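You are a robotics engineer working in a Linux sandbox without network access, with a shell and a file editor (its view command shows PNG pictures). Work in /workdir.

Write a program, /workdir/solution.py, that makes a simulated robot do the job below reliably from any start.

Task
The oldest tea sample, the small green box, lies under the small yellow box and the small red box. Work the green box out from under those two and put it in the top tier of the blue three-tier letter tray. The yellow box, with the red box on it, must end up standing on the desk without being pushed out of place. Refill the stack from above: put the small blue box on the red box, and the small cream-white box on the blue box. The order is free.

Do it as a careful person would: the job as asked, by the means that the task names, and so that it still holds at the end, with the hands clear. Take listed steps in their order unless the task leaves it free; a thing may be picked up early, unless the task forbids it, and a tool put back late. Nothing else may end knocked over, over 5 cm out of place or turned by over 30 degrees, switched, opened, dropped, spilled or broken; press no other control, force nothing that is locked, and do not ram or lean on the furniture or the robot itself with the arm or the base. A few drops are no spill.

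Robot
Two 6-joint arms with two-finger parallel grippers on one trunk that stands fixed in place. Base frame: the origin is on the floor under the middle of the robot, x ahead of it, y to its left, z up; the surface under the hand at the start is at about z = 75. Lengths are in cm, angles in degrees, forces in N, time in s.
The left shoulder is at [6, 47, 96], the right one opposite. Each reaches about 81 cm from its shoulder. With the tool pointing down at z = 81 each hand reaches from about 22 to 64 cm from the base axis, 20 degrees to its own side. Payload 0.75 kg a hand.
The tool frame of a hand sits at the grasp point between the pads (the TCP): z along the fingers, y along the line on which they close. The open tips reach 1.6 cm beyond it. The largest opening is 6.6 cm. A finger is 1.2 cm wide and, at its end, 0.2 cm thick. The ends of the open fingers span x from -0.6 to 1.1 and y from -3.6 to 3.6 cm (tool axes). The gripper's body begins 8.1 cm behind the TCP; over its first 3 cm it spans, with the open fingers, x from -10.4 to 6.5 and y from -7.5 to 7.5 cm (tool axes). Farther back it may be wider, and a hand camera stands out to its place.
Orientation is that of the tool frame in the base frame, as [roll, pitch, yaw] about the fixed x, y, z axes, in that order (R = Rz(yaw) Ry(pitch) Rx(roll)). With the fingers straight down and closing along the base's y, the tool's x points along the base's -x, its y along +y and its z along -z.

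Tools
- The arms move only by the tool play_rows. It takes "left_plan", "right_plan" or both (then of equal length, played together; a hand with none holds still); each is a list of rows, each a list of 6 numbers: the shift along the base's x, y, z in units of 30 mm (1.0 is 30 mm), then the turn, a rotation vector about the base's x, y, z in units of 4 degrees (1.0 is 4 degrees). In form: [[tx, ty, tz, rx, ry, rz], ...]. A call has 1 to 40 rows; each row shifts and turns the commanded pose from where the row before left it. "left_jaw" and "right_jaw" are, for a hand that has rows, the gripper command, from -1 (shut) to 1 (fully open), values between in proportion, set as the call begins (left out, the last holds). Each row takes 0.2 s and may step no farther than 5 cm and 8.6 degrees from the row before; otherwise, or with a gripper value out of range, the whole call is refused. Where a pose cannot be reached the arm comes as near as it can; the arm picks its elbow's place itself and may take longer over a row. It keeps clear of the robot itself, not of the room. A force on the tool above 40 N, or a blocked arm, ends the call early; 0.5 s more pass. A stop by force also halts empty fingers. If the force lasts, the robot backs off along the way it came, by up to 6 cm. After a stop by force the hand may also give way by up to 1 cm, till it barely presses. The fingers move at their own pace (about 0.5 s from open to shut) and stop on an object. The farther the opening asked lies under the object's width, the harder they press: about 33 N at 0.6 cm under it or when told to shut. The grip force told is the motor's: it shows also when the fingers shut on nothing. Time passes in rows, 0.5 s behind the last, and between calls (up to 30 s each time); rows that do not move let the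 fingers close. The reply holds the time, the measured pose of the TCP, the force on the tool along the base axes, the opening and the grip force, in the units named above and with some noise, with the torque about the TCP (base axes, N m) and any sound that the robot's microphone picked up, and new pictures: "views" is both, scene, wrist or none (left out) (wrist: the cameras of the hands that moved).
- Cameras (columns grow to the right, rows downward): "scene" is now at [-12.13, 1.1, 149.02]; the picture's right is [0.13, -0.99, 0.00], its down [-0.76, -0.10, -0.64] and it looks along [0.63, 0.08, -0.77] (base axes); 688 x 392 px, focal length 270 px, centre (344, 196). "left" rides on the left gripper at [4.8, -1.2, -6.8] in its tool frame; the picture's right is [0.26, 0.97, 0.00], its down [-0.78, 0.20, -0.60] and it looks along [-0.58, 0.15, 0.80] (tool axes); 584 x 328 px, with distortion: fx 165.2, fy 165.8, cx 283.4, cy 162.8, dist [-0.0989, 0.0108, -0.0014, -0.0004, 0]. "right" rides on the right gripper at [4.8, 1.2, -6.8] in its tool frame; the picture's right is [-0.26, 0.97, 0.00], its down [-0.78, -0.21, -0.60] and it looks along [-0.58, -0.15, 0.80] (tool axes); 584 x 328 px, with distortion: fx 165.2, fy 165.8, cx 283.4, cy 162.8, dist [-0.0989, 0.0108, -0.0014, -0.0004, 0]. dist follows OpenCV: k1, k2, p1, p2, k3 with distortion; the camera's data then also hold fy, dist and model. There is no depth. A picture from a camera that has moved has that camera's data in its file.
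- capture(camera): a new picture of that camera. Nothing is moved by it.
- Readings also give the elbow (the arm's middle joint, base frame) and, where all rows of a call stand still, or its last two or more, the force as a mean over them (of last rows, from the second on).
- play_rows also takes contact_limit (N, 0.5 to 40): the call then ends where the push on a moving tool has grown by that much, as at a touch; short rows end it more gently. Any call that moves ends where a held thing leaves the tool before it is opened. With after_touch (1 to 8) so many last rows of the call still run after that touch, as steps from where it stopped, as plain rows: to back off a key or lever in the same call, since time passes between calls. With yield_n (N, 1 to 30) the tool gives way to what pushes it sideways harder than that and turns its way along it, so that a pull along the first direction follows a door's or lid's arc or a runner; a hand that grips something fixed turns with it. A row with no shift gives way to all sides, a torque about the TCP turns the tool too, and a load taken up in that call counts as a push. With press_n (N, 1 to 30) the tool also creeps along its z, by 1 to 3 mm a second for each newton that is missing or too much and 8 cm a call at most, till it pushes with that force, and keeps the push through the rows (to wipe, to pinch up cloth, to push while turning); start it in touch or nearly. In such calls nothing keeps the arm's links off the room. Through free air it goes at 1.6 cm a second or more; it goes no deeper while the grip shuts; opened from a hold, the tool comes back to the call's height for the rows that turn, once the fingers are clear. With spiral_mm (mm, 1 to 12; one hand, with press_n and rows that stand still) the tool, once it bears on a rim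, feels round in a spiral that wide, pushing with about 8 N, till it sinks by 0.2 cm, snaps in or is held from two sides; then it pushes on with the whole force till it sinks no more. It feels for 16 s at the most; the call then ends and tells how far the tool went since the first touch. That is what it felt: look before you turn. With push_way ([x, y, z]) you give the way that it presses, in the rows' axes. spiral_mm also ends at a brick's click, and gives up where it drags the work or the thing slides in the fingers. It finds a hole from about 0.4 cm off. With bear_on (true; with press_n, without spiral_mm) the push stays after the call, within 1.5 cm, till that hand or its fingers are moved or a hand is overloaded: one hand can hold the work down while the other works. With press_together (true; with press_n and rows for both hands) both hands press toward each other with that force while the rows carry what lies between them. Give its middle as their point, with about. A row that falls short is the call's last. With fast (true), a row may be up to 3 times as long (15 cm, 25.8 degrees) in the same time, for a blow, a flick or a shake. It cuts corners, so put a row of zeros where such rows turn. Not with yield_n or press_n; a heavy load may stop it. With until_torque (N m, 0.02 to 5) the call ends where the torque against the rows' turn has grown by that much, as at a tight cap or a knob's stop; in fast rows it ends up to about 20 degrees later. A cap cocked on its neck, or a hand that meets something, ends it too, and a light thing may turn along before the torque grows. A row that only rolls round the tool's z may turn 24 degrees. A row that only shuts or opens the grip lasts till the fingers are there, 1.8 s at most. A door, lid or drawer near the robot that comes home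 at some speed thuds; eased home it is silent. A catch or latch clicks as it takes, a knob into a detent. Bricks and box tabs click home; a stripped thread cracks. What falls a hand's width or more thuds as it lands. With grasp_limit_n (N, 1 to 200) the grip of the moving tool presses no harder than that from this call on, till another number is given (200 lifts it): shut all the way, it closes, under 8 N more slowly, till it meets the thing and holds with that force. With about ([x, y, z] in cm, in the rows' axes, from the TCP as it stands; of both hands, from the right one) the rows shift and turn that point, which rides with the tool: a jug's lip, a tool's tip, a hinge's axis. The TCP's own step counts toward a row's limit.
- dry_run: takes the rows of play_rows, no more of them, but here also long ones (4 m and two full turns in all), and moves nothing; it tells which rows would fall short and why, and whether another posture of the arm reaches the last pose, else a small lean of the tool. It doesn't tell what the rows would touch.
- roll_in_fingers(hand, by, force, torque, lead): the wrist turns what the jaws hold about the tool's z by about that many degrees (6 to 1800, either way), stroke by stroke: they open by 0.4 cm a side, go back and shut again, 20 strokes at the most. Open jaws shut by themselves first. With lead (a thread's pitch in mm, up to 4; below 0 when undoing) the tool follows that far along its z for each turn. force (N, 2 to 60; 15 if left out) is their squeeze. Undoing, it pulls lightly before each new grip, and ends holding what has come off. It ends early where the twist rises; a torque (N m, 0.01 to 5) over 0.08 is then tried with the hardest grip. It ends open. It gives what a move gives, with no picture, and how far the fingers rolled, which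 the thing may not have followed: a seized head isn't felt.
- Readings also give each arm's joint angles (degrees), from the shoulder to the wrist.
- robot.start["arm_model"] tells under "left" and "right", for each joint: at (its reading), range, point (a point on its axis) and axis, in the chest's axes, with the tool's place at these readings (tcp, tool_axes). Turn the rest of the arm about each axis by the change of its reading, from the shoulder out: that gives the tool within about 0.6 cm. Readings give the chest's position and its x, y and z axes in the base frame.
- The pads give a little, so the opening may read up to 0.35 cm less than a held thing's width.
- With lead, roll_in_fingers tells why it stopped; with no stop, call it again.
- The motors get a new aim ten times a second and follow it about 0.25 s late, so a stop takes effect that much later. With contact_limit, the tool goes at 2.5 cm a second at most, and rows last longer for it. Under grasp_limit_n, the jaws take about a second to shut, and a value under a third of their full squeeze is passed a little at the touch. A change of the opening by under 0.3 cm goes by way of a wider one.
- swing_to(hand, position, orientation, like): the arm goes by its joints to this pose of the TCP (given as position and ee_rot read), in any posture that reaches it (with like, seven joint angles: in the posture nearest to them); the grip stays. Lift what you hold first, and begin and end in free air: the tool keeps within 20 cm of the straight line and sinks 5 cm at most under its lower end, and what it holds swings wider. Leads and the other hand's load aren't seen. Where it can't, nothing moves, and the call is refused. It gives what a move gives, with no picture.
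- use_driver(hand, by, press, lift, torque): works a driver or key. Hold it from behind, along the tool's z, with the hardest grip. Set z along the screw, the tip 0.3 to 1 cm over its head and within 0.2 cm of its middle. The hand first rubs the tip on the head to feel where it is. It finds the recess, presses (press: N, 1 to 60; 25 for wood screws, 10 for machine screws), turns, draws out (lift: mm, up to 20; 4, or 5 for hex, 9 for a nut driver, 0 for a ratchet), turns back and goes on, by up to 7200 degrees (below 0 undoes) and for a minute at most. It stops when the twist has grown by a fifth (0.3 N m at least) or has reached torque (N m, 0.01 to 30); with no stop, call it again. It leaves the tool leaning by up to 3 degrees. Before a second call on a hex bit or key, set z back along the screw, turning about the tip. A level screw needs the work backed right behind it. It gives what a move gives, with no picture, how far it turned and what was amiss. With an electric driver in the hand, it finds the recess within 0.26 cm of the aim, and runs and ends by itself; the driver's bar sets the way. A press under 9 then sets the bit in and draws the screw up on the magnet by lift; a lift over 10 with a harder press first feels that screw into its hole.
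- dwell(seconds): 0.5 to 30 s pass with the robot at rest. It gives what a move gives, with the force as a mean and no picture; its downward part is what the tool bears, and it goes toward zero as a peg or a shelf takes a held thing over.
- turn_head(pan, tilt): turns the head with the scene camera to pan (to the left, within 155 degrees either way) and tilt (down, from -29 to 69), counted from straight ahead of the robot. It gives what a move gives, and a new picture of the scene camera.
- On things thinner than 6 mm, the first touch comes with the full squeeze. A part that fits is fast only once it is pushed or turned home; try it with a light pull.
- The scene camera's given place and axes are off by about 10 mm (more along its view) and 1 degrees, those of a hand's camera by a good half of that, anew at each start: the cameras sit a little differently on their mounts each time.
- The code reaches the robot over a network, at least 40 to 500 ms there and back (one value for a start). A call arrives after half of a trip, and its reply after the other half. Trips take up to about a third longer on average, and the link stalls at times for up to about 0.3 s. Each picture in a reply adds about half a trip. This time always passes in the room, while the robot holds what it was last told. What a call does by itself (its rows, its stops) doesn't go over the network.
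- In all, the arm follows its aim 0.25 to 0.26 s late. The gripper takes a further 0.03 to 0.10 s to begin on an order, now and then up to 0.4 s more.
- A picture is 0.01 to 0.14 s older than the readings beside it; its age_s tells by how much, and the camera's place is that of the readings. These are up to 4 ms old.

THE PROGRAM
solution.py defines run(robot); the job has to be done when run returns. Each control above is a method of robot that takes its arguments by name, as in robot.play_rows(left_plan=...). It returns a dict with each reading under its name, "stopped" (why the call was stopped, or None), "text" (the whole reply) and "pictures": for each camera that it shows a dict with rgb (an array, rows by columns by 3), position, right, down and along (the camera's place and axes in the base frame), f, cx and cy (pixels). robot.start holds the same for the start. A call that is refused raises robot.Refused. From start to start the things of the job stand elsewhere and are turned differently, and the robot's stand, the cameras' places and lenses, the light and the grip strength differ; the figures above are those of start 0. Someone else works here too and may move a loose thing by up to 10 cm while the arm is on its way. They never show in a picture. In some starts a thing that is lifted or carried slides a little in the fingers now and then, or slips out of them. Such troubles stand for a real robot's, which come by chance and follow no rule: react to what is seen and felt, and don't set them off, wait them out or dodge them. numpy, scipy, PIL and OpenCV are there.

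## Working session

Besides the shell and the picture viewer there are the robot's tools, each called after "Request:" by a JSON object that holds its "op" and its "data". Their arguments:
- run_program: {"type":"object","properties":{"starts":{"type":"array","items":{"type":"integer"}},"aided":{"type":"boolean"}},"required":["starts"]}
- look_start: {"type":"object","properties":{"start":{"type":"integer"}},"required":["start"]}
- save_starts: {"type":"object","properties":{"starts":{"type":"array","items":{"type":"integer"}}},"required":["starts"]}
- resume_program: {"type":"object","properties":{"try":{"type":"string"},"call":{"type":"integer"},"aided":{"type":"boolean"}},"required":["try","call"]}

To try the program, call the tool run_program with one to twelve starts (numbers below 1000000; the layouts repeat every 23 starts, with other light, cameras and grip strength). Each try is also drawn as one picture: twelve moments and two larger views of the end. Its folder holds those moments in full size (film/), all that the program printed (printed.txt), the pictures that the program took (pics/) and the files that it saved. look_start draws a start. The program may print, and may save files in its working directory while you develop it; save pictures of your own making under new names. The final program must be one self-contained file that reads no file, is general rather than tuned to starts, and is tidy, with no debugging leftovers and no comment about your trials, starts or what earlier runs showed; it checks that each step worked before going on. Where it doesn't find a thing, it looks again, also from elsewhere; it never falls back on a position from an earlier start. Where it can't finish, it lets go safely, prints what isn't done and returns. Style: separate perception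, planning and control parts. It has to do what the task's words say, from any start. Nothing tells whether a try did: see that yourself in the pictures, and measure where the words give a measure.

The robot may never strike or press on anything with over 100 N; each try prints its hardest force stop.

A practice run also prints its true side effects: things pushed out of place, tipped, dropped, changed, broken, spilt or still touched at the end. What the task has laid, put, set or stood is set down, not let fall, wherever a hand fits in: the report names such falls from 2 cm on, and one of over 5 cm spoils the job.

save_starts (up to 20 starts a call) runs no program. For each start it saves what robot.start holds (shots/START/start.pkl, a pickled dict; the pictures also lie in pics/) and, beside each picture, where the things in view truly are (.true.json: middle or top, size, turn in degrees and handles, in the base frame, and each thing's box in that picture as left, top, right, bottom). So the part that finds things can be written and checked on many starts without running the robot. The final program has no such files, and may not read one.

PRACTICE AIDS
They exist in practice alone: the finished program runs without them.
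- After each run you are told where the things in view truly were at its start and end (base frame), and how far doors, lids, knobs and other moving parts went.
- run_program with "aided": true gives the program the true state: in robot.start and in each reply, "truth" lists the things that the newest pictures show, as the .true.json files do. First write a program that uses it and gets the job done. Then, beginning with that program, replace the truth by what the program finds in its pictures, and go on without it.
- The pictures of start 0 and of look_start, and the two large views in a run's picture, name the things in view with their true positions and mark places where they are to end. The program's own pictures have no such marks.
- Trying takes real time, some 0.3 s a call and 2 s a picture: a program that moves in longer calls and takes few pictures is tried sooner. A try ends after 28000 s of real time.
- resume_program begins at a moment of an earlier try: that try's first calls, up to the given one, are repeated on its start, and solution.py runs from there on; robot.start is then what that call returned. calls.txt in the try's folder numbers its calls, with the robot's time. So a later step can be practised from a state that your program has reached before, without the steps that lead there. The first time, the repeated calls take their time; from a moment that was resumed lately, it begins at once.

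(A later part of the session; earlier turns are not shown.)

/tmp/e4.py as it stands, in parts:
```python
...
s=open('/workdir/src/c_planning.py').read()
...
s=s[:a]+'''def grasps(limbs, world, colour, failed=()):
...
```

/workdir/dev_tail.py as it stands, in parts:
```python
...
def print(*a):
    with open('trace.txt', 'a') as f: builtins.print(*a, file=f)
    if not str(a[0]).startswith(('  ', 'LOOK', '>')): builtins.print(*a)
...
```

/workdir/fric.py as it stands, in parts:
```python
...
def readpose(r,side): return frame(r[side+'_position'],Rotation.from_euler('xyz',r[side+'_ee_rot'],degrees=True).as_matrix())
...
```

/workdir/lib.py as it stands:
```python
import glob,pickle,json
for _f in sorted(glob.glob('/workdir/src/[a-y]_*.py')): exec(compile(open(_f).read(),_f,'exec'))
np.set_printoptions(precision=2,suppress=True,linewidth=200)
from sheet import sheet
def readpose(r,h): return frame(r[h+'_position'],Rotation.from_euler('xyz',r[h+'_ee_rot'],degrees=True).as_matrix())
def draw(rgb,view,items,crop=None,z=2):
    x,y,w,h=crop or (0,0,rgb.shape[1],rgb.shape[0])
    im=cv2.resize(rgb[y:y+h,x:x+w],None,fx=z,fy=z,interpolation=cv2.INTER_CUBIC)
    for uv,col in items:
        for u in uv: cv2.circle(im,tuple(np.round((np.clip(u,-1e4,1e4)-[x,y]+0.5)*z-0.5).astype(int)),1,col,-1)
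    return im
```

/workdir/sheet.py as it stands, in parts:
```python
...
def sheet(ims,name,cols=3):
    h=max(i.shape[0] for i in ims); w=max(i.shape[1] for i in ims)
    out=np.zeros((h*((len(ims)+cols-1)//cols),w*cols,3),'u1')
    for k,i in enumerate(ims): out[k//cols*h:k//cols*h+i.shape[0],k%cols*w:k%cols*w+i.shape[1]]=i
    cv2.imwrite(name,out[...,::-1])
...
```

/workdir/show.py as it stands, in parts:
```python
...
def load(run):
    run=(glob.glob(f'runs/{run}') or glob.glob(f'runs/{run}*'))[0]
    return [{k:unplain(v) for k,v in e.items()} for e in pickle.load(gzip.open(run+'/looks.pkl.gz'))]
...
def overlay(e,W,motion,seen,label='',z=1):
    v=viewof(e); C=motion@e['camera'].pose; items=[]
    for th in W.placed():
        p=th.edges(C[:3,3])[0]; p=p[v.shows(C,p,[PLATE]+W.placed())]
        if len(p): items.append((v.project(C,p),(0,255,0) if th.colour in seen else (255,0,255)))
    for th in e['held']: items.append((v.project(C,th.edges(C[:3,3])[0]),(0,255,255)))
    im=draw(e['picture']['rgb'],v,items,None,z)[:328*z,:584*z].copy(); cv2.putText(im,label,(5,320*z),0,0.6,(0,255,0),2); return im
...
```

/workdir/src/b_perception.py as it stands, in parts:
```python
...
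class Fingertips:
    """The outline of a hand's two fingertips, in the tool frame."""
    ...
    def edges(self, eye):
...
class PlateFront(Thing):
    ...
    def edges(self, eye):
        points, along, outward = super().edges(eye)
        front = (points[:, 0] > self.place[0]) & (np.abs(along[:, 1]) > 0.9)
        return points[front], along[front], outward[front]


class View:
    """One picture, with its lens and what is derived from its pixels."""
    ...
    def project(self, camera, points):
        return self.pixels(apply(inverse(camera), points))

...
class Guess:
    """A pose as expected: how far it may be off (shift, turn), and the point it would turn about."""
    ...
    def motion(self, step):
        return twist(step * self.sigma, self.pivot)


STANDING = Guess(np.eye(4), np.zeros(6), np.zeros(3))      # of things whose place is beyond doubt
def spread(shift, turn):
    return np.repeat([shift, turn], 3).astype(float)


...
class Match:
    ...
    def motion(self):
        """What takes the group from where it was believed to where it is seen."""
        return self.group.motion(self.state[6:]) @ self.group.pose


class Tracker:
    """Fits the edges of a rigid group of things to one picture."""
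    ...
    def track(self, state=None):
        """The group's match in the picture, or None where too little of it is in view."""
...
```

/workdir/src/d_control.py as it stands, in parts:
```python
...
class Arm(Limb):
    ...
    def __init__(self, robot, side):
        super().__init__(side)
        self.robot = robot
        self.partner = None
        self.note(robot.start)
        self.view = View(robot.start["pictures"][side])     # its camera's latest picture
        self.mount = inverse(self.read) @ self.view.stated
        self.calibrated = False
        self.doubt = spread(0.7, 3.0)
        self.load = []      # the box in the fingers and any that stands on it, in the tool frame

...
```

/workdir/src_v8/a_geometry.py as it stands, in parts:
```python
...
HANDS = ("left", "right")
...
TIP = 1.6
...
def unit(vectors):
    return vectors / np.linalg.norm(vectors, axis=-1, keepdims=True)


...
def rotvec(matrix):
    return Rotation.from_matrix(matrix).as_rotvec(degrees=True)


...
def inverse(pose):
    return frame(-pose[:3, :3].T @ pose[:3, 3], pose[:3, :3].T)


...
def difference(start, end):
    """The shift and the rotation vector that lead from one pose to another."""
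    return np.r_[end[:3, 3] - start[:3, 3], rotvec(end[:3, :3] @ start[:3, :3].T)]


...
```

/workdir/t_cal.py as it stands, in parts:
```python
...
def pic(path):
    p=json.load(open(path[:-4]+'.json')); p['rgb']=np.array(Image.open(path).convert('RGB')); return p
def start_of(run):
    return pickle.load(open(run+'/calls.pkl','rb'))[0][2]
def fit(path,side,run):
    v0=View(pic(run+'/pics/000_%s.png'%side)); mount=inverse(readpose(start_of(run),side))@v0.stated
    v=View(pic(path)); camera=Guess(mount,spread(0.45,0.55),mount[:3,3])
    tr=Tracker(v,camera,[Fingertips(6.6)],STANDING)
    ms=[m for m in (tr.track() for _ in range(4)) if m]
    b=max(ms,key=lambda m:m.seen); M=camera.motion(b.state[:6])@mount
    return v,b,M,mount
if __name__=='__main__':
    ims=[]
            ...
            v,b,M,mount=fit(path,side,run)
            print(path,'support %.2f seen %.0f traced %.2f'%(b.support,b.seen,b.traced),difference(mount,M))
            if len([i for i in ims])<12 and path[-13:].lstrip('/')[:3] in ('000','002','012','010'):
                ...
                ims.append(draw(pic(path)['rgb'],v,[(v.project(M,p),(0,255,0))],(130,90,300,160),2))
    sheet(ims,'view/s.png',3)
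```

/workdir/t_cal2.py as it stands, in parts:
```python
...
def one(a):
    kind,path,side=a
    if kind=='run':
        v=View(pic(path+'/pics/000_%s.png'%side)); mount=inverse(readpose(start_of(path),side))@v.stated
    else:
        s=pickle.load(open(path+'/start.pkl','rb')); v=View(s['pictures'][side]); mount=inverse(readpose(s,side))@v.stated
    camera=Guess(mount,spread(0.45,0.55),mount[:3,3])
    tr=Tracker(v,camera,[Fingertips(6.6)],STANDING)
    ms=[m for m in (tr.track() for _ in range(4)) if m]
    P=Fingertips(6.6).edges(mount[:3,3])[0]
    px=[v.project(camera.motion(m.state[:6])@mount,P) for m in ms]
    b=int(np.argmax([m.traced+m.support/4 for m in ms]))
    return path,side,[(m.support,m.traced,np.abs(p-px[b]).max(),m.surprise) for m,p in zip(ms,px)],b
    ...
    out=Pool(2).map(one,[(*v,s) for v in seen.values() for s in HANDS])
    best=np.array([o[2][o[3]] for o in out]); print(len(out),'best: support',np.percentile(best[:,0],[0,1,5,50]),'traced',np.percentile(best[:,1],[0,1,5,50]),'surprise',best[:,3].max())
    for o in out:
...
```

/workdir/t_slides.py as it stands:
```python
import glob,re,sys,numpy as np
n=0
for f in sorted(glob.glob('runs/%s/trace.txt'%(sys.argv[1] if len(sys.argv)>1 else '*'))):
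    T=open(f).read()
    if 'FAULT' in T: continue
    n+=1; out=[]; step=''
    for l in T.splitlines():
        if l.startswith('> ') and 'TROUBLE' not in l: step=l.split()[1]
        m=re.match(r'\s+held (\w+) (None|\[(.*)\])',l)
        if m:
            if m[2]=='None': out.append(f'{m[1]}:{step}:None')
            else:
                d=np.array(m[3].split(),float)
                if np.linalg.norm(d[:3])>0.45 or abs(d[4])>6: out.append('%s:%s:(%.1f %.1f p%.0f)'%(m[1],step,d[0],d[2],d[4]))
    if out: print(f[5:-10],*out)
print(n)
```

Request:
{"op": "run_program", "data": {"starts": [126,127,128,129,130,131,132,133]}}

```text
start 126: the program ran to its end; ended at 323 s after 158 calls; force stops 0; side effects: none; picture: runs/032_start126/film.png
truly, at the start (base frame, cm): tea sample box middle [32.0, 5.8, 77.2], turned -90.0 degrees; out-tray stack upper tier top [65.0, 2.5, 97.0], turned -90.0 degrees; tea sample box middle [50.0, -18.1, 77.3], turned 72.0 degrees; tea sample box middle [32.0, 5.8, 86.2], turned -90.0 degrees; tea sample box middle [38.0, -3.6, 77.2], turned -22.0 degrees; tea sample box middle [32.0, 5.8, 81.7], turned -90.0 degrees; tied bundle of flat boxes middle [42.5, 36.0, 82.5], turned -86.0 degrees; red ledger middle [65.0, 3.0, 87.4], turned -90.0 degrees; out-tray stack middle [65.0, 2.5, 88.3], turned -90.0 degrees; flat gift box middle [43.4, 34.6, 77.8], turned -94.0 degrees
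truly, at the end (base frame, cm): tea sample box middle [61.4, -4.6, 99.2], turned -61.0 degrees; out-tray stack upper tier top [65.0, 2.5, 97.0], turned -90.0 degrees; tea sample box middle [32.2, 6.2, 86.2], turned 89.0 degrees; tea sample box middle [32.0, 6.1, 81.7], turned -91.0 degrees; tea sample box middle [32.1, 6.1, 90.7], turned -91.0 degrees; tied bundle of flat boxes middle [42.5, 36.0, 82.5], turned -86.0 degrees; flat gift box middle [43.4, 34.6, 77.8], turned -94.0 degrees; flat gift box middle [43.4, 36.1, 77.0], turned -87.0 degrees; flat gift box middle [42.4, 35.3, 76.2], turned -90.0 degrees; flat gift box middle [42.5, 35.6, 75.4], turned -90.0 degrees; tea sample box middle [31.9, 5.9, 77.2], turned -91.0 degrees
pair [-0.07  0.01] [-0.04  0.04]
the white box is not seen where it was

start 127: the program ran to its end; ended at 328 s after 140 calls; force stops 0; side effects: none; picture: runs/032_start127/film.png
truly, at the start (base frame, cm): tea sample box middle [32.0, 0.8, 77.2], turned -90.0 degrees; out-tray stack upper tier top [65.0, -2.5, 97.0], turned -90.0 degrees; tea sample box middle [41.6, -9.3, 77.2], turned -47.0 degrees; tea sample box middle [32.0, 0.8, 86.2], turned -90.0 degrees; tea sample box middle [24.3, -15.9, 77.2], turned 163.0 degrees; tea sample box middle [32.0, 0.8, 81.7], turned -90.0 degrees; tied bundle of flat boxes middle [42.5, 31.0, 82.5], turned -86.0 degrees; flat gift box middle [43.4, 29.6, 77.8], turned -94.0 degrees; flat gift box middle [42.4, 30.3, 76.2], turned -90.0 degrees; flat gift box middle [43.4, 31.1, 77.0], turned -87.0 degrees; out-tray stack middle [65.0, -2.5, 88.3], turned -90.0 degrees; red ledger middle [65.0, -2.0, 87.4], turned -90.0 degrees; flat gift box middle [42.5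, 30.6, 75.4], turned -90.0 degrees
truly, at the end (base frame, cm): tea sample box middle [63.1, -7.3, 99.2], turned -60.0 degrees; out-tray stack upper tier top [65.0, -2.5, 97.0], turned -90.0 degrees; tea sample box middle [31.8, 0.9, 86.2], turned -92.0 degrees; tea sample box middle [31.8, 0.9, 81.7], turned -91.0 degrees; tea sample box middle [31.7, 0.9, 90.7], turned -92.0 degrees; tied bundle of flat boxes middle [42.5, 31.0, 82.5], turned -86.0 degrees; flat gift box middle [43.4, 29.6, 77.8], turned -94.0 degrees; flat gift box middle [43.4, 31.1, 77.0], turned -87.0 degrees; flat gift box middle [42.4, 30.3, 76.2], turned -90.0 degrees; flat gift box middle [42.5, 30.6, 75.4], turned -90.0 degrees; tea sample box middle [31.8, 0.9, 77.2], turned -91.0 degrees
pair [-0.26 -0.04] [-0.24 -0.12]

start 128: the program ran to its end; ended at 377 s after 147 calls; force stops 0; side effects: none; picture: runs/032_start128/film.png
truly, at the start (base frame, cm): tea sample box middle [32.0, 5.8, 77.2], turned -90.0 degrees; out-tray stack upper tier top [65.0, 2.5, 97.0], turned -90.0 degrees; tea sample box middle [38.7, -10.8, 77.2], turned -142.0 degrees; tea sample box middle [32.0, 5.8, 86.2], turned -90.0 degrees; tea sample box middle [23.1, -17.8, 77.3], turned 47.0 degrees; tea sample box middle [32.0, 5.8, 81.7], turned -90.0 degrees; tied bundle of flat boxes middle [42.5, 36.0, 82.5], turned -86.0 degrees; flat gift box middle [43.4, 34.6, 77.8], turned -94.0 degrees; red ledger middle [65.0, 3.0, 87.4], turned -90.0 degrees
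truly, at the end (base frame, cm): tea sample box middle [61.3, -4.3, 99.2], turned -70.0 degrees; out-tray stack upper tier top [65.0, 2.5, 97.0], turned -90.0 degrees; tea sample box middle [32.3, 5.4, 86.2], turned 91.0 degrees; tea sample box middle [32.2, 5.4, 81.7], turned -88.0 degrees; tea sample box middle [32.2, 5.3, 90.7], turned -90.0 degrees; tied bundle of flat boxes middle [42.5, 36.0, 82.5], turned -86.0 degrees; flat gift box middle [43.4, 34.6, 77.8], turned -94.0 degrees; flat gift box middle [43.4, 36.1, 77.0], turned -87.0 degrees; flat gift box middle [42.4, 35.3, 76.2], turned -90.0 degrees; flat gift box middle [42.5, 35.6, 75.4], turned -90.0 degrees; tea sample box middle [32.1, 5.4, 77.2], turned -88.0 degrees
pair [-0.04 -0.36] [ 0.04 -0.42]

start 129: the program ran to its end; ended at 326 s after 148 calls; force stops 0; side effects: none; picture: runs/032_start129/film.png
truly, at the start (base frame, cm): tea sample box middle [32.0, 5.8, 77.2], turned -90.0 degrees; out-tray stack upper tier top [65.0, 2.5, 97.0], turned -90.0 degrees; tea sample box middle [41.2, -13.4, 77.2], turned -99.0 degrees; tea sample box middle [32.0, 5.8, 86.2], turned -90.0 degrees; tea sample box middle [23.2, -13.4, 77.2], turned 121.0 degrees; tea sample box middle [32.0, 5.8, 81.7], turned -90.0 degrees; tied bundle of flat boxes middle [42.5, 36.0, 82.5], turned -86.0 degrees; red ledger middle [65.0, 3.0, 87.4], turned -90.0 degrees; out-tray stack middle [65.0, 2.5, 88.3], turned -90.0 degrees; flat gift box middle [43.4, 34.6, 77.8], turned -94.0 degrees
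truly, at the end (base frame, cm): tea sample box middle [61.5, -4.3, 99.2], turned -51.0 degrees; out-tray stack upper tier top [65.0, 2.5, 97.0], turned -90.0 degrees; tea sample box middle [31.9, 5.5, 86.2], turned -91.0 degrees; tea sample box middle [31.9, 5.6, 81.7], turned -90.0 degrees; tea sample box middle [32.0, 5.6, 90.7], turned -91.0 degrees; tied bundle of flat boxes middle [42.5, 36.0, 82.5], turned -86.0 degrees; flat gift box middle [43.4, 34.6, 77.8], turned -94.0 degrees; flat gift box middle [43.4, 36.1, 77.0], turned -87.0 degrees; flat gift box middle [42.4, 35.3, 76.2], turned -90.0 degrees; flat gift box middle [42.5, 35.6, 75.4], turned -90.0 degrees; tea sample box middle [31.9, 5.6, 77.2], turned -90.0 degrees
pair [-0.15 -0.25] [-0.11 -0.2 ]

start 130: the program ran to its end; ended at 362 s after 178 calls; force stops 0; side effects: none; picture: runs/032_start130/film.png
truly, at the start (base frame, cm): tea sample box middle [32.0, 5.8, 77.2], turned -90.0 degrees; out-tray stack upper tier top [65.0, 2.5, 97.0], turned -90.0 degrees; tea sample box middle [42.2, -5.7, 77.2], turned 171.0 degrees; tea sample box middle [32.0, 5.8, 86.2], turned -90.0 degrees; tea sample box middle [25.8, -13.1, 77.2], turned 36.0 degrees; tea sample box middle [32.0, 5.8, 81.7], turned -90.0 degrees; tied bundle of flat boxes middle [42.5, 36.0, 82.5], turned -86.0 degrees; flat gift box middle [43.4, 34.5, 77.8], turned -94.0 degrees; red ledger middle [65.0, 3.0, 87.4], turned -90.0 degrees; out-tray stack middle [65.0, 2.5, 88.3], turned -90.0 degrees; flat gift box middle [42.4, 35.3, 76.2], turned -90.0 degrees; flat gift box middle [43.4, 36.1, 77.0], turned -87.0 degrees
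truly, at the end (base frame, cm): tea sample box middle [60.4, -4.4, 99.2], turned -61.0 degrees; out-tray stack upper tier top [65.0, 2.5, 97.0], turned -90.0 degrees; tea sample box middle [32.0, 5.9, 86.2], turned 89.0 degrees; tea sample box middle [31.9, 5.9, 81.7], turned -90.0 degrees; tea sample box middle [32.0, 5.8, 90.7], turned -93.0 degrees; tied bundle of flat boxes middle [42.5, 36.0, 82.5], turned -86.0 degrees; flat gift box middle [43.4, 34.5, 77.8], turned -94.0 degrees; flat gift box middle [43.4, 36.1, 77.0], turned -87.0 degrees; flat gift box middle [42.4, 35.3, 76.2], turned -90.0 degrees; flat gift box middle [42.5, 35.6, 75.4], turned -90.0 degrees; tea sample box middle [31.9, 5.8, 77.2], turned -90.0 degrees
the yellow box slid in the fingers
pair [-0.18  0.  ] [-0.14  0.06]

start 131: the program ran to its end; ended at 296 s after 139 calls; force stops 0; side effects: none; picture: runs/032_start131/film.png
truly, at the start (base frame, cm): tea sample box middle [32.0, 5.8, 77.2], turned -90.0 degrees; out-tray stack upper tier top [65.0, 2.5, 97.0], turned -90.0 degrees; tea sample box middle [39.9, -10.5, 77.2], turned 149.0 degrees; tea sample box middle [32.0, 5.8, 86.2], turned -90.0 degrees; tea sample box middle [29.5, -14.9, 77.2], turned -105.0 degrees; tea sample box middle [32.0, 5.8, 81.7], turned -90.0 degrees; tied bundle of flat boxes middle [42.5, 36.0, 82.5], turned -86.0 degrees; flat gift box middle [43.4, 34.5, 77.8], turned -94.0 degrees; red ledger middle [65.0, 3.0, 87.4], turned -90.0 degrees; flat gift box middle [42.4, 35.3, 76.2], turned -90.0 degrees; flat gift box middle [43.4, 36.1, 77.0], turned -87.0 degrees; out-tray stack middle [65.0, 2.5, 88.3], turned -90.0 degrees
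truly, at the end (base frame, cm): tea sample box middle [60.7, -4.3, 99.2], turned -61.0 degrees; out-tray stack upper tier top [65.0, 2.5, 97.0], turned -90.0 degrees; tea sample box middle [32.0, 5.7, 86.2], turned 88.0 degrees; tea sample box middle [31.9, 5.6, 81.7], turned -91.0 degrees; tea sample box middle [32.0, 5.6, 90.7], turned 87.0 degrees; tied bundle of flat boxes middle [42.5, 36.0, 82.5], turned -86.0 degrees; flat gift box middle [43.4, 34.5, 77.8], turned -94.0 degrees; flat gift box middle [43.4, 36.1, 77.0], turned -87.0 degrees; flat gift box middle [42.4, 35.3, 76.2], turned -90.0 degrees; flat gift box middle [42.5, 35.6, 75.4], turned -90.0 degrees; tea sample box middle [31.9, 5.6, 77.2], turned -91.0 degrees
pair [-0.09 -0.3 ] [ 0.01 -0.36]

start 132: the program ran to its end; ended at 291 s after 140 calls; force stops 0; side effects: none; picture: runs/032_start132/film.png
truly, at the start (base frame, cm): tea sample box middle [32.0, 5.8, 77.2], turned -90.0 degrees; out-tray stack upper tier top [65.0, 2.5, 97.0], turned -90.0 degrees; tea sample box middle [46.8, -14.2, 77.2], turned -136.0 degrees; tea sample box middle [32.0, 5.8, 86.2], turned -90.0 degrees; tea sample box middle [29.8, -4.8, 77.2], turned 49.0 degrees; tea sample box middle [32.0, 5.8, 81.7], turned -90.0 degrees; tied bundle of flat boxes middle [42.5, 36.0, 82.5], turned -86.0 degrees
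truly, at the end (base frame, cm): tea sample box middle [61.5, -4.4, 99.2], turned -71.0 degrees; out-tray stack upper tier top [65.0, 2.5, 97.0], turned -90.0 degrees; tea sample box middle [32.4, 5.6, 86.2], turned -89.0 degrees; tea sample box middle [32.2, 5.7, 81.7], turned -89.0 degrees; tea sample box middle [32.2, 5.7, 90.7], turned -88.0 degrees; tied bundle of flat boxes middle [42.5, 36.0, 82.5], turned -86.0 degrees; flat gift box middle [43.4, 34.6, 77.8], turned -94.0 degrees; flat gift box middle [43.4, 36.1, 77.0], turned -87.0 degrees; flat gift box middle [42.4, 35.3, 76.2], turned -90.0 degrees; flat gift box middle [42.5, 35.6, 75.4], turned -90.0 degrees; tea sample box middle [32.2, 5.8, 77.2], turned -89.0 degrees
pair [ 0.17 -0.11] [ 0.2  -0.09]

start 133: the program ran to its end; ended at 415 s after 183 calls; force stops 0; side effects: none; picture: runs/032_start133/film.png
truly, at the start (base frame, cm): tea sample box middle [32.0, 5.8, 77.2], turned -90.0 degrees; out-tray stack upper tier top [65.0, 2.5, 97.0], turned -90.0 degrees; tea sample box middle [43.9, -5.2, 77.2], turned 90.0 degrees; tea sample box middle [32.0, 5.8, 86.2], turned -90.0 degrees; tea sample box middle [23.9, -13.6, 77.2], turned -21.0 degrees; tea sample box middle [32.0, 5.8, 81.7], turned -90.0 degrees; tied bundle of flat boxes middle [42.5, 36.0, 82.5], turned -86.0 degrees; red ledger middle [65.0, 3.0, 87.4], turned -90.0 degrees; out-tray stack middle [65.0, 2.5, 88.3], turned -90.0 degrees; flat gift box middle [43.4, 34.5, 77.8], turned -94.0 degrees
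truly, at the end (base frame, cm): tea sample box middle [61.6, -4.4, 99.2], turned -72.0 degrees; out-tray stack upper tier top [65.0, 2.5, 97.0], turned -90.0 degrees; tea sample box middle [32.4, 5.6, 86.2], turned 89.0 degrees; tea sample box middle [32.4, 5.5, 81.7], turned -91.0 degrees; tea sample box middle [32.2, 5.3, 90.7], turned 89.0 degrees; tied bundle of flat boxes middle [42.5, 36.0, 82.5], turned -86.0 degrees; flat gift box middle [43.4, 34.5, 77.8], turned -94.0 degrees; flat gift box middle [43.4, 36.1, 77.0], turned -87.0 degrees; flat gift box middle [42.4, 35.3, 76.2], turned -90.0 degrees; flat gift box middle [42.5, 35.6, 75.4], turned -90.0 degrees; tea sample box middle [32.3, 5.7, 77.2], turned -91.0 degrees
the left camera does not show its fingertips clearly
the fingers did not get round the yellow box
pair [-0.04 -0.01] [ 0.04 -0.01]
the fingers did not get round the white box
```

```bash
cd /workdir && python3 t_touch.py '032*' && python3 t_slides.py '03[02]*'; sed -n '/> pull/,/> ease/p' runs/032_start130/trace.txt | head -24 | cut -c1-170; echo; sed -n 1,45p runs/032_start133/trace.txt | cut -c1-200
```

```text
tray 8 short, last step, back-off rise, jaw, shoulder
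[[ 0.3  -0.9  -0.17 -0.41 -0.9 ]
 [ 0.31 -0.49 -0.1  -0.33 -0.69]
 [ 0.54 -0.05  0.   -0.27 -0.3 ]
 [ 0.67 -0.01  0.03 -0.08  0.  ]
 [ 0.68 -0.01  0.03 -0.02  0.  ]]
desk 8 short, last step, back-off rise, jaw, shoulder
[[ 0.41 -1.06  0.   -0.27  0.7 ]
 [ 0.42 -1.04  0.   -0.22  0.7 ]
 [ 0.46 -0.94  0.   -0.1   0.9 ]
 [ 0.52 -0.82  0.01 -0.03  1.1 ]
 [ 0.58 -0.76  0.01 -0.02  1.1 ]]
stack 17 short, last step, back-off rise, jaw, shoulder
[[ 0.26 -1.31 -0.03 -0.3   0.  ]
 [ 0.3  -1.23 -0.02 -0.25  0.12]
 [ 0.37 -1.09 -0.01 -0.09  0.6 ]
 [ 0.56 -0.54  0.   -0.03  0.98]
 [ 0.71  0.11  0.1   0.    1.2 ]]
030_start122 blue:put:(0.5 -0.3 p-1)
030_start125 green:put:(0.1 0.1 p7) blue:put:(0.3 0.6 p-1)
032_start128 green:put:(0.2 0.4 p7) white:put:(0.3 0.5 p0)
032_start130 yellow:pull:(-0.4 0.9 p-3) yellow:pull:None yellow:pull:None yellow:restore:None
032_start133 yellow:pull:None yellow:pull:None yellow:restore:None
12
> pull
   held yellow [-0.39 -0.03  0.9  -0.59 -3.44  0.11]
LOOK 7 #29 [0. 0. 0. 0. 0. 0.]  cpu 0.2
  #30 t66 l n3 to (32.51 6.45 85.71 az0.2 t-10.4) miss [ 0.06 -0.13 -0.1 ] [ 0.2  0.5 -0.4] F[ -2.   1. -10.] w5.80  
  #31 t68 l n3 to (32.54 6.09 85.71 az0.5 t-13.6) miss [-0.1   0.17 -0.36] [0.3 0.1 0.6] F[-13.  15.  -0.] w5.80  
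  #32 t69 l n1 to (32.54 6.09 85.71 az0.5 t-13.6) miss [ 0.03  0.01 -0.06] [0.1 0.1 0.1] F[-13.  16.  -1.] w5.80  
> lower left 
  #33 t71 l n2 to (32.54 6.09 84.71 az0.5 t-13.6) miss [-0.11  0.17 -0.11] [0.6 0.4 0.2] F[ 3. -3.  5.] w5.80  
  #34 t72 l n1 to (32.54 6.09 84.71 az0.5 t-13.6) miss [-0.11  0.2  -0.18] [0.1 0.1 0. ] F[ 10. -13.  -6.] w5.80  
  #35 t74 l n4 to (32.54 6.09 83.31 az0.5 t-13.6) miss [-0.04  0.06 -0.07] [ 0.  -0.  -0.5] F[-4.  6.  3.] w5.80  
  #36 t75 l n2 to (32.54 6.09 82.81 az0.5 t-13.6) miss [ 0.07 -0.14  0.23] [-0.5 -0.3 -0. ] F[1. 0. 5.] w5.80  
  #37 t77 l n2 to (32.54 6.09 82.31 az0.5 t-13.6) miss [-0.01 -0.17  0.48] [-0.3 -0.2 -0.1] F[-1.  1.  7.] w5.80  
  #39 jaw l 6.6 -> w6.60 moved [-0.06  0.03  0.    0.1   0.2   0.07] F[-6.  8.  2.] 0.0
> withdraw left
  #40 t82 l n4 to (32.13 6.01 86.30 az0.4 t-13.8) miss [ 0.21 -0.05 -0.37] [0. 0. 0.] F[-1.  2. -9.] w6.60  
  #41 t84 l n4 to (32.04 5.96 89.43 az0.4 t-13.8) miss [ 0.03  0.01 -0.18] [0.2 0.2 0.3] F[ 0.  1. -8.] w6.60  
  #42 t86 l n4 to (31.77 5.96 92.75 az0.8 t-14.0) miss [-0.1   0.12 -0.09] [0. 0. 0.] F[-0.  1. -9.] w6.60  
> TROUBLE pull the yellow box slid in the fingers
the yellow box slid in the fingers
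> ease
> pull
   held yellow None
LOOK 11 #60 [0. 0. 0. 0. 0. 0.]  cpu 0.2
  #61 t119 l n6 to (36.35 6.06 84.29 az0.2 t-10.1) miss [-0.34 -0.05 -0.36] [0.2 0.5 0.2] F[-15.  17.  -1.] w5.80  

> work
> calibrate left
  #1 t2 l n4 to (28.84 10.20 109.74 az15.0 t-0.3) miss [ 0.05  0.04 -0.06] [ 0.5  0.  -0.3] F[ 12. -20.  10.] w6.59  
> TROUBLE calibrate the left camera does not show its fingertips clearly
the left camera does not show its fingertips clearly
> calibrate left
> calibrate right
> search 
  #3 t8 l n10 to (32.00 31.00 107.00 az-0.0 t0.0) miss [-0.33 -0.03  0.64] [-0.9  0.3  0.4] F[10. -7.  5.] w6.59  
  #4 t10 r n8 to (30.00 -33.00 107.00 az-0.0 t0.0) miss [-0.28  0.1   0.53] [ 0.5 -0.2  0.1] F[10.  7.  7.] w6.59  
LOOK 0 #5 [-0.08  0.03  0.38  0.06 -0.5   0.12] green[s0.92 n51 31.8 5.4 1] blue[s1.00 n29 43.7 -5.7 -0] white[s0.97 n32 23.6 -14.1 68] tray[s0.94 n173 65.1 2.0 -0] cpu 6.5
  #6 t22 r n11 to (34.00 -9.00 101.00 az-0.0 t-5.0) miss [ 0.17 -0.48 -0.72] [-0.7 -0.1 -0.4] F[-12. -17.  -7.] w6.59  
LOOK 1 #7 [-0.32 -0.14  0.4   2.   -0.03 -3.72] green[s0.95 n82 31.9 5.4 0] blue[s0.90 n40 43.8 -5.7 0] white[s1.00 n20 23.8 -14.1 69] tray[s0.91 n67 65.2 2.1 0] cpu 0.8
> ease
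> stand_by
  #8 t30 r n16 to (24.26 5.37 90.79 az0.4 t50.0) miss [-0.03 -0.25 -0.54] [-1.   0.1  0.8] F[1. 6. 5.] w6.59  
LOOK 2 #9 [-0.44  0.03 -0.36 -0.23  1.53 -1.53] tray[s0.95 n95 65.1 2.2 0] green[s0.99 n68 32.1 5.4 0] blue[s0.98 n30 44.0 -5.7 1] white[s0.78 n25 23.9 -14.1 68] cpu 0.8
  #10 t36 l n12 to (32.42 5.43 96.45 az0.4 t-10.0) miss [ 0.18  0.25 -0.74] [ 0.4 -0.3 -0.2] F[-12.  17.  -4.] w6.59  
> take left yellow Grasp(flip=0, tilt=-10, back=-0.5, up=1.0, lean=0)
  #11 t37 l n1 to (32.56 5.37 96.45 az0.3 t-10.0) miss [ 0.01 -0.09 -0.17] [ 0.1  0.  -0.1] F[-13.  18.  -5.] w6.59  
LOOK 3 #12 [-0.14 -0.88  0.79 -2.16  0.67  3.03] tray[s0.95 n54 65.1 2.1 1] green[s0.96 n24 32.2 5.7 -1] white[s1.00 n32 23.8 -14.0 69] cpu 0.8
  #13 t41 l n2 to (32.66 5.66 96.45 az-1.0 t-10.0) miss [-0.05 -0.07 -0.06] [0.  0.6 0.4] F[ 13. -19.  -0.] w6.59  
  #14 t42 l n2 to (32.66 5.66 93.25 az-1.0 t-10.0) miss [-0.07  0.26 -0.2 ] [ 0.4  0.5 -0. ] F[ 1. -2.  6.] w6.59  
LOOK 4 #15 [-0.08 -0.11 -0.08  0.29 -0.4  -0.11] tray[s0.95 n48 65.2 2.1 0] green[s1.00 n35 32.2 5.7 -0] white[s1.00 n23 23.9 -13.9 68] cpu 0.6
  #16 t46 l n1 to (32.68 5.68 90.95 az-0.0 t-10.0) miss [-0.14  0.06  0.19] [ 0.2 -0.4 -0.4] F[ 1. -2.  6.] w6.59  
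  #17 t47 l n1 to (32.68 5.68 90.95 az-0.0 t-10.0) miss [ 0.05 -0.14  0.12] [-0.4 -0.4 -0.2] F[-11.  15.  -0.] w6.59  
  #18 t49 l n1 to (32.68 5.68 90.95 az-0.0 t-10.0) miss [ 0.06 -0.04  0.14] [-0.2 -0.1 -0. ] F[-10.  13.  -1.] w6.59  
LOOK 5 #19 [ 0.01  0.02  0.02 -0.06  0.03 -0.02] tray[s0.96 n41 65.1 2.1 0] green[s1.00 n35 32.2 5.7 -0] white[s1.00 n19 23.9 -13.9 69] cpu 0.6
  #20 t53 l n3 to (32.74 5.66 89.45 az-0.0 t-9.9) miss [ 0.01 -0.24  0.88] [-1.2 -0.3  0. ] F[ 5. -9. 15.] w6.59  
  #21 t54 l n2 to (32.74 5.66 89.45 az-0.0 t-9.9) miss [ 0.19 -0.31  1.05] [-1.2 -0.6  0. ] F[-10.  12.   4.] w6.59  
  #22 t56 l n2 to (32.74 5.66 89.45 az-0.0 t-9.9) miss [ 0.22 -0.09  0.88] [-1.  -1.   0.2] F[ 10. -14.  15.] w6.59  
  #23 jaw l 6.6 -> w6.59 moved [ 0.   0.   0.  -0.   0.  -0.2] F[  8. -12.  14.] 0.0
  #24 t61 l n4 to (32.68 5.69 93.95 az-0.2 t-10.0) miss [ 0.48 -0.26  0.53] [-0.7 -1.1  0.5] F[ 1. -1. -9.] w6.59  
  #25 t62 l n1 to (32.68 5.69 93.95 az-0.2 t-10.0) miss [-0.17  0.07 -0.2 ] [0.5 0.2 0.1] F[ 1. -1.  4.] w6.59  
> TROUBLE take the fingers did not get round the yellow box
the fingers did not get round the yellow box
> ease
> stand_by
  #26 t64 l n3 to (32.68 5.69 96.45 az-0.2 t-10.0) miss [-0.02 -0.19 -0.31] [ 0.2  0.1 -0.6] F[ 1. -2. -8.] w6.59  
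> take left yellow Grasp(flip=0, tilt=-10, back=-0.5, up=1.0, lean=0)
  #27 t66 l n1 to (32.68 5.69 96.45 az-0.2 t-10.0) miss [-0.05  0.05 -0.04] [ 0.2  0.1 -0.1] F[ 13. -18.   0.] w6.59  
LOOK 6 #28 [-0.01  0.    0.03  0.14  0.01  0.04] tray[s0.97 n52 65.1 2.1 0] green[s0.97 n34 32.4 5.5 0] white[s1.00 n30 23.8 -13.9 69] cpu 0.5
  #29 t69 l n2 to (32.90 5.47 93.25 az0.2 t-10.0) miss [-0.08  0.29  0.04] [0.5 0.5 0.3] F[ 1. -2.  6.] w6.59  
LOOK 7 #30 [-0.05 -0.04 -0.05  0.13 -0.08  0.02] tray[s0.97 n49 65.2 2.2 0] green[s1.00 n35 32.4 5.5 -0] white[s1.00 n22 23.9 -13.8 69] cpu 0.6
  #31 t73 l n2 to (32.90 5.48 90.95 az-0.1 t-10.0) miss [ 0.18 -0.09  0.26] [-0.3 -0.2 -0.1] F[ 2. -2.  6.] w6.59  
```

```bash
cd /workdir && sed -n '/> transfer white/,/> put/p' runs/032_start133/trace.txt | cut -c1-200 | head -50
```

```text
> transfer white 
  #136 t311 r n16 to (30.00 -33.00 107.00 az-0.0 t0.0) miss [0.03 0.07 0.94] [ 0.2 -0.2 -0.5] F[-1.  1. -9.] w6.59  
  #137 t318 l n26 to (25.24 -10.55 87.27 az-111.8 t40.0) miss [-0.39  0.24 -0.89] [ 0.8  0.9 -0.6] F[ 1. -1.  5.] w6.59  
> take left white Grasp(flip=180, tilt=40, back=np.float64(0.5142300877492314), up=1.4, lean=20.0)
  #138 t320 l n1 to (25.24 -10.55 87.27 az-111.8 t40.0) miss [ 0.18 -0.02  0.01] [-0.1  0.4  0. ] F[ 1. -2. -9.] w6.59  
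LOOK 29 #139 [ 0.16  0.48  0.14 -1.48 -1.61  1.58] white[s1.00 n45 23.8 -14.2 67] cpu 0.2
  #140 t323 l n2 to (24.78 -11.87 84.27 az-112.7 t40.0) miss [ 0.11  0.17 -0.34] [-0.2 -0.5  0.2] F[-9. 16.  3.] w6.59  
LOOK 30 #141 [-0.06  0.03 -0.07 -0.02 -0.46 -0.21] white[s0.96 n48 23.8 -14.2 67] cpu 0.3
  #142 t326 l n2 to (24.51 -12.61 82.10 az-112.6 t40.0) miss [ 0.02 -0.09  0.32] [-0.1 -0.1  0. ] F[-8. 17.  5.] w6.59  
  #143 t328 l n1 to (24.51 -12.61 82.10 az-112.6 t40.0) miss [-0.18  0.11  0.03] [0.2 0.2 0. ] F[ 3. -4.  4.] w6.59  
  #144 t329 l n1 to (24.51 -12.61 82.10 az-112.6 t40.0) miss [-0.09 -0.19  0.19] [-0.3  0.  -0.1] F[-8. 17.  5.] w6.59  
LOOK 31 #145 [-0.01 -0.   -0.03  0.09  0.31  0.05] white[s0.98 n46 23.8 -14.2 67] cpu 0.3
  #146 t333 l n4 to (24.22 -13.30 80.46 az-112.7 t40.1) miss [ 0.27 -0.23  1.18] [-1.3  0.2  0.4] F[-6. 16. 12.] w6.59  
  #147 t335 l n3 to (24.22 -13.30 80.46 az-112.7 t40.1) miss [ 0.29 -0.39  1.25] [-1.3 -0.7 -0.2] F[-4. 11.  8.] w6.59  
  #148 t337 l n3 to (24.22 -13.30 80.46 az-112.7 t40.1) miss [ 0.27 -0.43  1.2 ] [-1.  -0.7  0.4] F[ 4. -6.  8.] w6.59  
  #149 jaw l 6.6 -> w6.59 moved [-0.05  0.    0.01  0.03  0.07  0.04] F[ 4. -5.  8.] 0.1
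  #150 t341 l n4 to (24.91 -11.66 84.92 az-112.7 t40.0) miss [-0.08 -0.32  0.12] [-0.4 -0.8 -1. ] F[  9. -20.  -8.] w6.59  
  #151 t342 l n1 to (24.91 -11.66 84.92 az-112.7 t40.0) miss [-0.22  0.26 -0.4 ] [0.9 0.5 0. ] F[  7. -14.  -7.] w6.59  
> TROUBLE take the fingers did not get round the white box
the fingers did not get round the white box
> transfer white 
  #152 t345 l n4 to (25.55 -10.14 87.27 az-112.7 t40.0) miss [-0.04 -0.02  0.01] [-0.1 -0.  -0.1] F[ 1. -2.  6.] w6.59  
> take left white Grasp(flip=180, tilt=40, back=np.float64(1.3142300877492314), up=1.4, lean=20.0)
  #153 t347 l n1 to (25.55 -10.14 87.27 az-112.7 t40.0) miss [ 0.06 -0.09 -0.05] [0.  0.  0.2] F[-9. 15.  2.] w6.59  
LOOK 32 #154 [ 0.03  0.23  0.07 -0.47  0.14 -0.13] white[s1.00 n48 23.8 -14.7 68] cpu 0.3
  #155 t350 l n2 to (25.04 -11.61 84.27 az-112.2 t40.0) miss [0.08 0.24 0.26] [0.2 0.1 0.1] F[-7. 16.  4.] w6.59  
LOOK 33 #156 [-0.03 -0.04 -0.    0.39 -0.16  0.05] white[s1.00 n48 23.8 -14.7 68] cpu 0.3
  #157 t353 l n2 to (24.77 -12.31 82.10 az-112.3 t40.0) miss [0.15 0.05 0.14] [-0.3 -0.2  0. ] F[-8. 16.  5.] w6.59  
  #158 t354 l n1 to (24.77 -12.31 82.10 az-112.3 t40.0) miss [ 0.05 -0.24  0.41] [-0.6 -0.2  0. ] F[-8. 17.  4.] w6.59  
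  #159 t356 l n1 to (24.77 -12.31 82.10 az-112.3 t40.0) miss [-0.06 -0.13  0.14] [-0.2 -0.3  0.1] F[ 1. -0.  4.] w6.59  
LOOK 34 #160 [-0.02  0.07 -0.12 -0.78  0.2  -0.2 ] white[s1.00 n48 23.8 -14.7 68] cpu 0.3
  #161 t360 l n4 to (24.48 -12.94 80.36 az-112.2 t40.4) miss [ 0.04  0.07 -0.09] [ 0.4 -0.  -0.2] F[-8. 17.  6.] w6.59  
  #162 t362 l n3 to (24.31 -13.52 78.65 az-112.1 t40.0) miss [-0.07 -0.04  0.29] [-0.3 -0.1  0. ] F[-7. 17.  7.] w6.59  
  #163 t363 l n1 to (24.31 -13.52 78.65 az-112.1 t40.0) miss [ 0.07 -0.29  0.56] [-0.7 -0.3  0.1] F[-9. 19.  5.] w6.59  
  #164 jaw l 0.0 -> w5.85 moved [ 0.04 -0.03  0.01  0.02 -0.18 -0.07] F[-9. 18.  5.] 12.7
  #165 t368 l n4 to (24.41 -13.84 83.22 az-112.1 t40.5) miss [ 0.08 -0.23 -0.46] [0.2 0.4 0.2] F[-1. -1. -9.] w5.85  
> put left 
```

```bash
cd /workdir && cat > _t.py <<'E'
from t_cal import *
from show import load, overlay
ims=[]
run='runs/032_start133'
for path in sorted(glob.glob(run+'/pics/*_left.png'))[:2]:
    v,b,M,mount=fit(path,'left',run)
    print(path,'support %.2f seen %.0f traced %.2f'%(b.support,b.seen,b.traced),difference(mount,M))
    p=Fingertips(6.59).edges(M[:3,3])[0]
    ims.append(draw(pic(path)['rgb'],v,[(v.project(M,p),(0,255,0))],(140,82,292,164),2))
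L=load('032_start133'); e=L[5]; hand,M,op=e['hand'][0]; print('used',difference(mount,M))
v=View(e['picture']); ims.append(draw(e['picture']['rgb'],v,[(v.project(M,Fingertips(op).edges(M[:3,3])[0]),(0,255,0))],(140,82,292,164),2))
L=load('032_start130')
for k in (7,11): ims.append(overlay(L[k],L[k]['after'],L[k]['motion'],L[k]['seen'],f'130 {k}'))
L=load('032_start133')
k=[i for i,e in enumerate(L) if e['held']][0]; ims.append(overlay(L[k],L[k]['after'],L[k]['motion'],L[k]['seen'],f'133 {k}'))
sheet(ims,'view/s.png',3)
E
python3 _t.py
```

```text
runs/032_start133/pics/000_left.png support 0.73 seen 43 traced 0.80 [-0.16 -0.55  0.95  0.22  0.2   0.4 ]
runs/032_start133/pics/002_left.png support 0.85 seen 51 traced 0.87 [-0.15 -0.55  0.97  0.22  0.07  0.36]
used [-0.16 -0.54  0.99  0.23  0.08  0.35]
```

View /workdir/view/s.png

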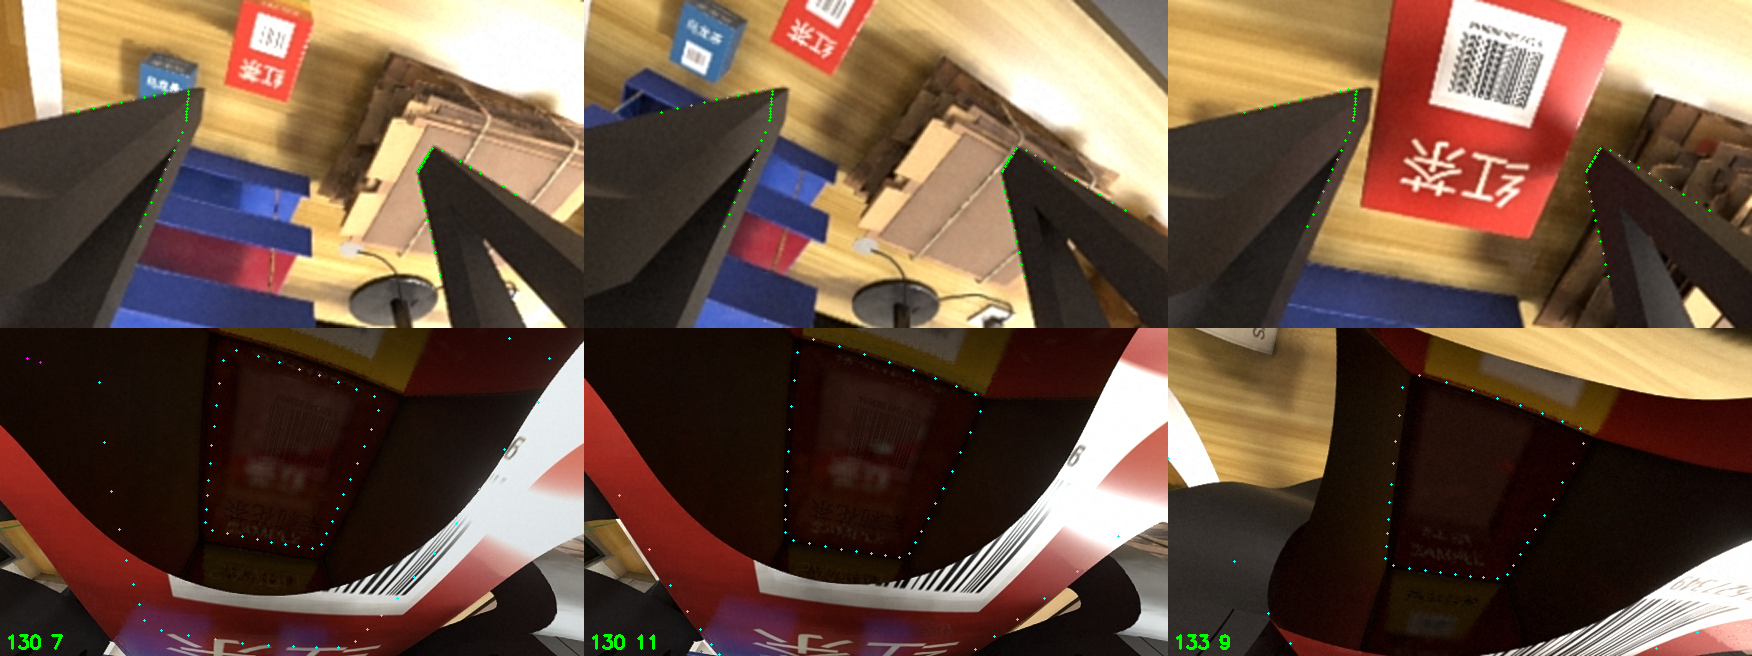

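```bash
cd /workdir && cat > t_cal3.py <<'E'
from t_cal import *
from multiprocessing import Pool
def load_one(kind,path,side):
    if kind=='run':
        v=View(pic(path+'/pics/000_%s.png'%side)); s=start_of(path)
    else:
        s=pickle.load(open(path+'/start.pkl','rb')); v=View(s['pictures'][side])
    return v,inverse(readpose(s,side))@v.stated,s[side+'_width']
def one(a):
    v,mount,w=load_one(*a)
    camera=Guess(mount,spread(0.6,0.55),mount[:3,3])
    tr=Tracker(v,camera,[Fingertips(w)],STANDING)
    m0=tr.track()
    ms=[m0]
    for d in (-0.8,-0.4,0.4,0.8):
        for lat in (-1,0,1):
            M=camera.motion(m0.state[:6])@mount
            way=unit(np.array([0.4,lat*w/2,TIP])-M[:3,3])
            ms.append(tr.track(m0.state+np.r_[d*way/0.6,np.zeros(9)]))
    ms=[m for m in ms if m]
    P=Fingertips(6.6).edges(mount[:3,3])[0]
    px=[v.project(camera.motion(m.state[:6])@mount,P) for m in ms]
    b=int(np.argmax([m.weights.sum()*m.traced for m in ms]))
    M=camera.motion(ms[b].state[:6])@mount
    return a,[(m.support,m.traced,m.weights.sum(),np.abs(p-px[b]).max()) for m,p in zip(ms,px)],b,np.r_[(inverse(mount)@M)[:3,3],rotvec((inverse(mount)@M)[:3,:3])]
def cases():
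    seen={}
    for r in sorted(glob.glob('runs/*')):
        if glob.glob(r+'/calls.pkl') and glob.glob(r+'/pics/000_left.png') and int(r[5:8]) not in (27,28,29,31): seen[r.split('start')[1]]=('run',r)
    for r in glob.glob('shots/*'): seen[r.split('/')[1]]=('shot',r)
    return [(*v,s) for v in seen.values() for s in HANDS]
if __name__=='__main__':
    out=Pool(2).map(one,cases())
    best=np.array([o[1][o[2]] for o in out]); print(len(out),'best: support',np.percentile(best[:,0],[0,1,5,50]),'traced',np.percentile(best[:,1],[0,1,5,50]))
    E=np.array([o[3] for o in out]); print('offsets in camera frame: mean',E.mean(0),'std',E.std(0),'max',np.abs(E).max(0))
    for o in out:
        if o[1][0][3]>1.0 or o[1][o[2]][1]<0.95: print(o[0][1:],'first',np.array(o[1][0]),'best',np.array(o[1][o[2]]),o[3])
    wrong=np.array([m for o in out for m in o[1] if m[3]>2]); print(len(wrong)); print(wrong[np.argsort(-wrong[:,1])][:8] if len(wrong) else '')
E
time python3 t_cal3.py
```

```text
228 best: support [0.53 0.71 0.87 0.98] traced [0.87 0.92 0.96 1.  ]
offsets in camera frame: mean [ 0.01  0.01 -0.01  0.12  0.05  0.08] std [0.35 0.35 0.69 0.17 0.14 0.35] max [0.87 1.14 2.31 0.7  0.43 1.03]
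('shots/20', 'right') first [ 0.87  0.87 38.98  0.05] best [ 0.87  0.87 39.04  0.  ] [ 0.51 -0.25 -0.34  0.17  0.16  0.04]
('runs/013_start28', 'left') first [ 0.9   0.92 41.15  0.09] best [ 0.9   0.92 41.17  0.  ] [-0.29 -0.39 -0.25  0.33 -0.02 -0.5 ]
('runs/018_start51', 'left') first [ 0.93  0.93 44.16  0.08] best [ 0.93  0.93 44.22  0.  ] [-0.45  0.23 -0.23 -0.21  0.07  0.3 ]
('runs/023_start74', 'left') first [ 0.9   0.92 41.49  0.  ] best [ 0.9   0.92 41.49  0.  ] [-0.36 -0.23 -0.02  0.05 -0.15  0.06]
('runs/032_start133', 'left') first [ 0.73  0.8  33.72 16.21] best [ 0.7   1.   32.85  0.  ] [-0.85 -0.41  0.27  0.38 -0.1  -0.9 ]
('shots/21', 'right') first [ 0.9   0.93 38.83  0.03] best [ 0.9   0.93 38.91  0.  ] [-0.2  -0.59 -1.16  0.2  -0.12 -0.19]
('shots/22', 'left') first [ 0.85  0.87 37.71  0.08] best [ 0.87  0.87 37.96  0.  ] [ 0.54  0.26 -0.39  0.35  0.23 -0.13]
128
[[ 0.7   0.95 32.41 16.24]
 [ 0.62  0.93 26.88 16.1 ]
 [ 0.73  0.9  33.09 19.89]
 [ 0.78  0.87 30.64 30.18]
 [ 0.67  0.85 30.61  9.94]
 [ 0.82  0.82 35.92 26.09]
 [ 0.71  0.82 26.87 13.3 ]
 [ 0.72  0.82 33.59 15.09]]
real	1m7.181s
user	2m6.689s
sys	0m5.213s
```

```bash
cd /workdir && cat > _t.py <<'E'
from t_cal3 import *
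ims=[]
for a in (('run','runs/032_start133','left'),('shot','shots/20','right'),('shot','shots/22','left')):
    v,mount,w=load_one(*a)
    camera=Guess(mount,spread(0.6,0.55),mount[:3,3])
    tr=Tracker(v,camera,[Fingertips(w)],STANDING)
    m0=tr.track(); ms=[m0]
    for d in (-0.8,-0.4,0.4,0.8):
        for lat in (-1,0,1):
            M=camera.motion(m0.state[:6])@mount
            way=unit(np.array([0.4,lat*w/2,TIP])-M[:3,3])
            ms.append(tr.track(m0.state+np.r_[d*way/0.6,np.zeros(9)]))
    ms.sort(key=lambda m:-m.traced)
    for m in ms[:4]: print(a[1],m.support,m.traced,m.weights.sum(),m.state[:6])
    M=camera.motion(ms[0].state[:6])@mount
    p=Fingertips(w).edges(M[:3,3])[0]
    rgb=np.clip(255*(v.image/255)**0.6,0,255).astype('u1')
    ims.append(draw(rgb,v,[(v.project(M,p),(0,255,0))],(140,82,292,164),3))
    dark=np.repeat((v.colours['dark']*255).astype('u1')[...,None],3,2)
    ims.append(draw(dark,v,[(v.project(M,p),(0,255,0))],(140,82,292,164),3))
sheet(ims,'view/s.png',2)
E
python3 _t.py
```

```text
runs/032_start133 0.7 1.0 32.79795270624678 [-0.08 -1.44  0.76  1.28  0.41 -1.2 ]
runs/032_start133 0.7 1.0 32.84907811794321 [-0.08 -1.44  0.77  1.27  0.38 -1.21]
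runs/032_start133 0.7 1.0 32.77191416744319 [-0.08 -1.45  0.77  1.23  0.31 -1.24]
runs/032_start133 0.7333333333333333 0.8166666666666667 33.129236208201604 [-0.37 -0.74  2.   -0.43  0.32  1.36]
shots/20 0.8666666666666667 0.8666666666666667 38.9776214296579 [ 0.44  0.99 -0.19 -0.37  0.15 -0.14]
shots/20 0.8666666666666667 0.8666666666666667 39.000608302512 [ 0.44  0.99 -0.2  -0.4   0.19 -0.13]
shots/20 0.8666666666666667 0.8666666666666667 39.03749281095522 [ 0.44  1.   -0.2  -0.35  0.22 -0.11]
shots/20 0.8666666666666667 0.8666666666666667 38.99912416061329 [ 0.45  0.99 -0.2  -0.41  0.16 -0.15]
shots/22 0.85 0.8666666666666667 37.71450007713904 [ 0.28  0.86 -0.78 -0.09  0.62 -0.42]
shots/22 0.85 0.8666666666666667 37.819186610861934 [ 0.28  0.85 -0.78 -0.09  0.61 -0.44]
shots/22 0.8666666666666667 0.8666666666666667 37.96046762039979 [ 0.27  0.86 -0.78 -0.02  0.66 -0.44]
shots/22 0.8666666666666667 0.8666666666666667 37.90512325369677 [ 0.28  0.87 -0.78 -0.02  0.65 -0.41]
```

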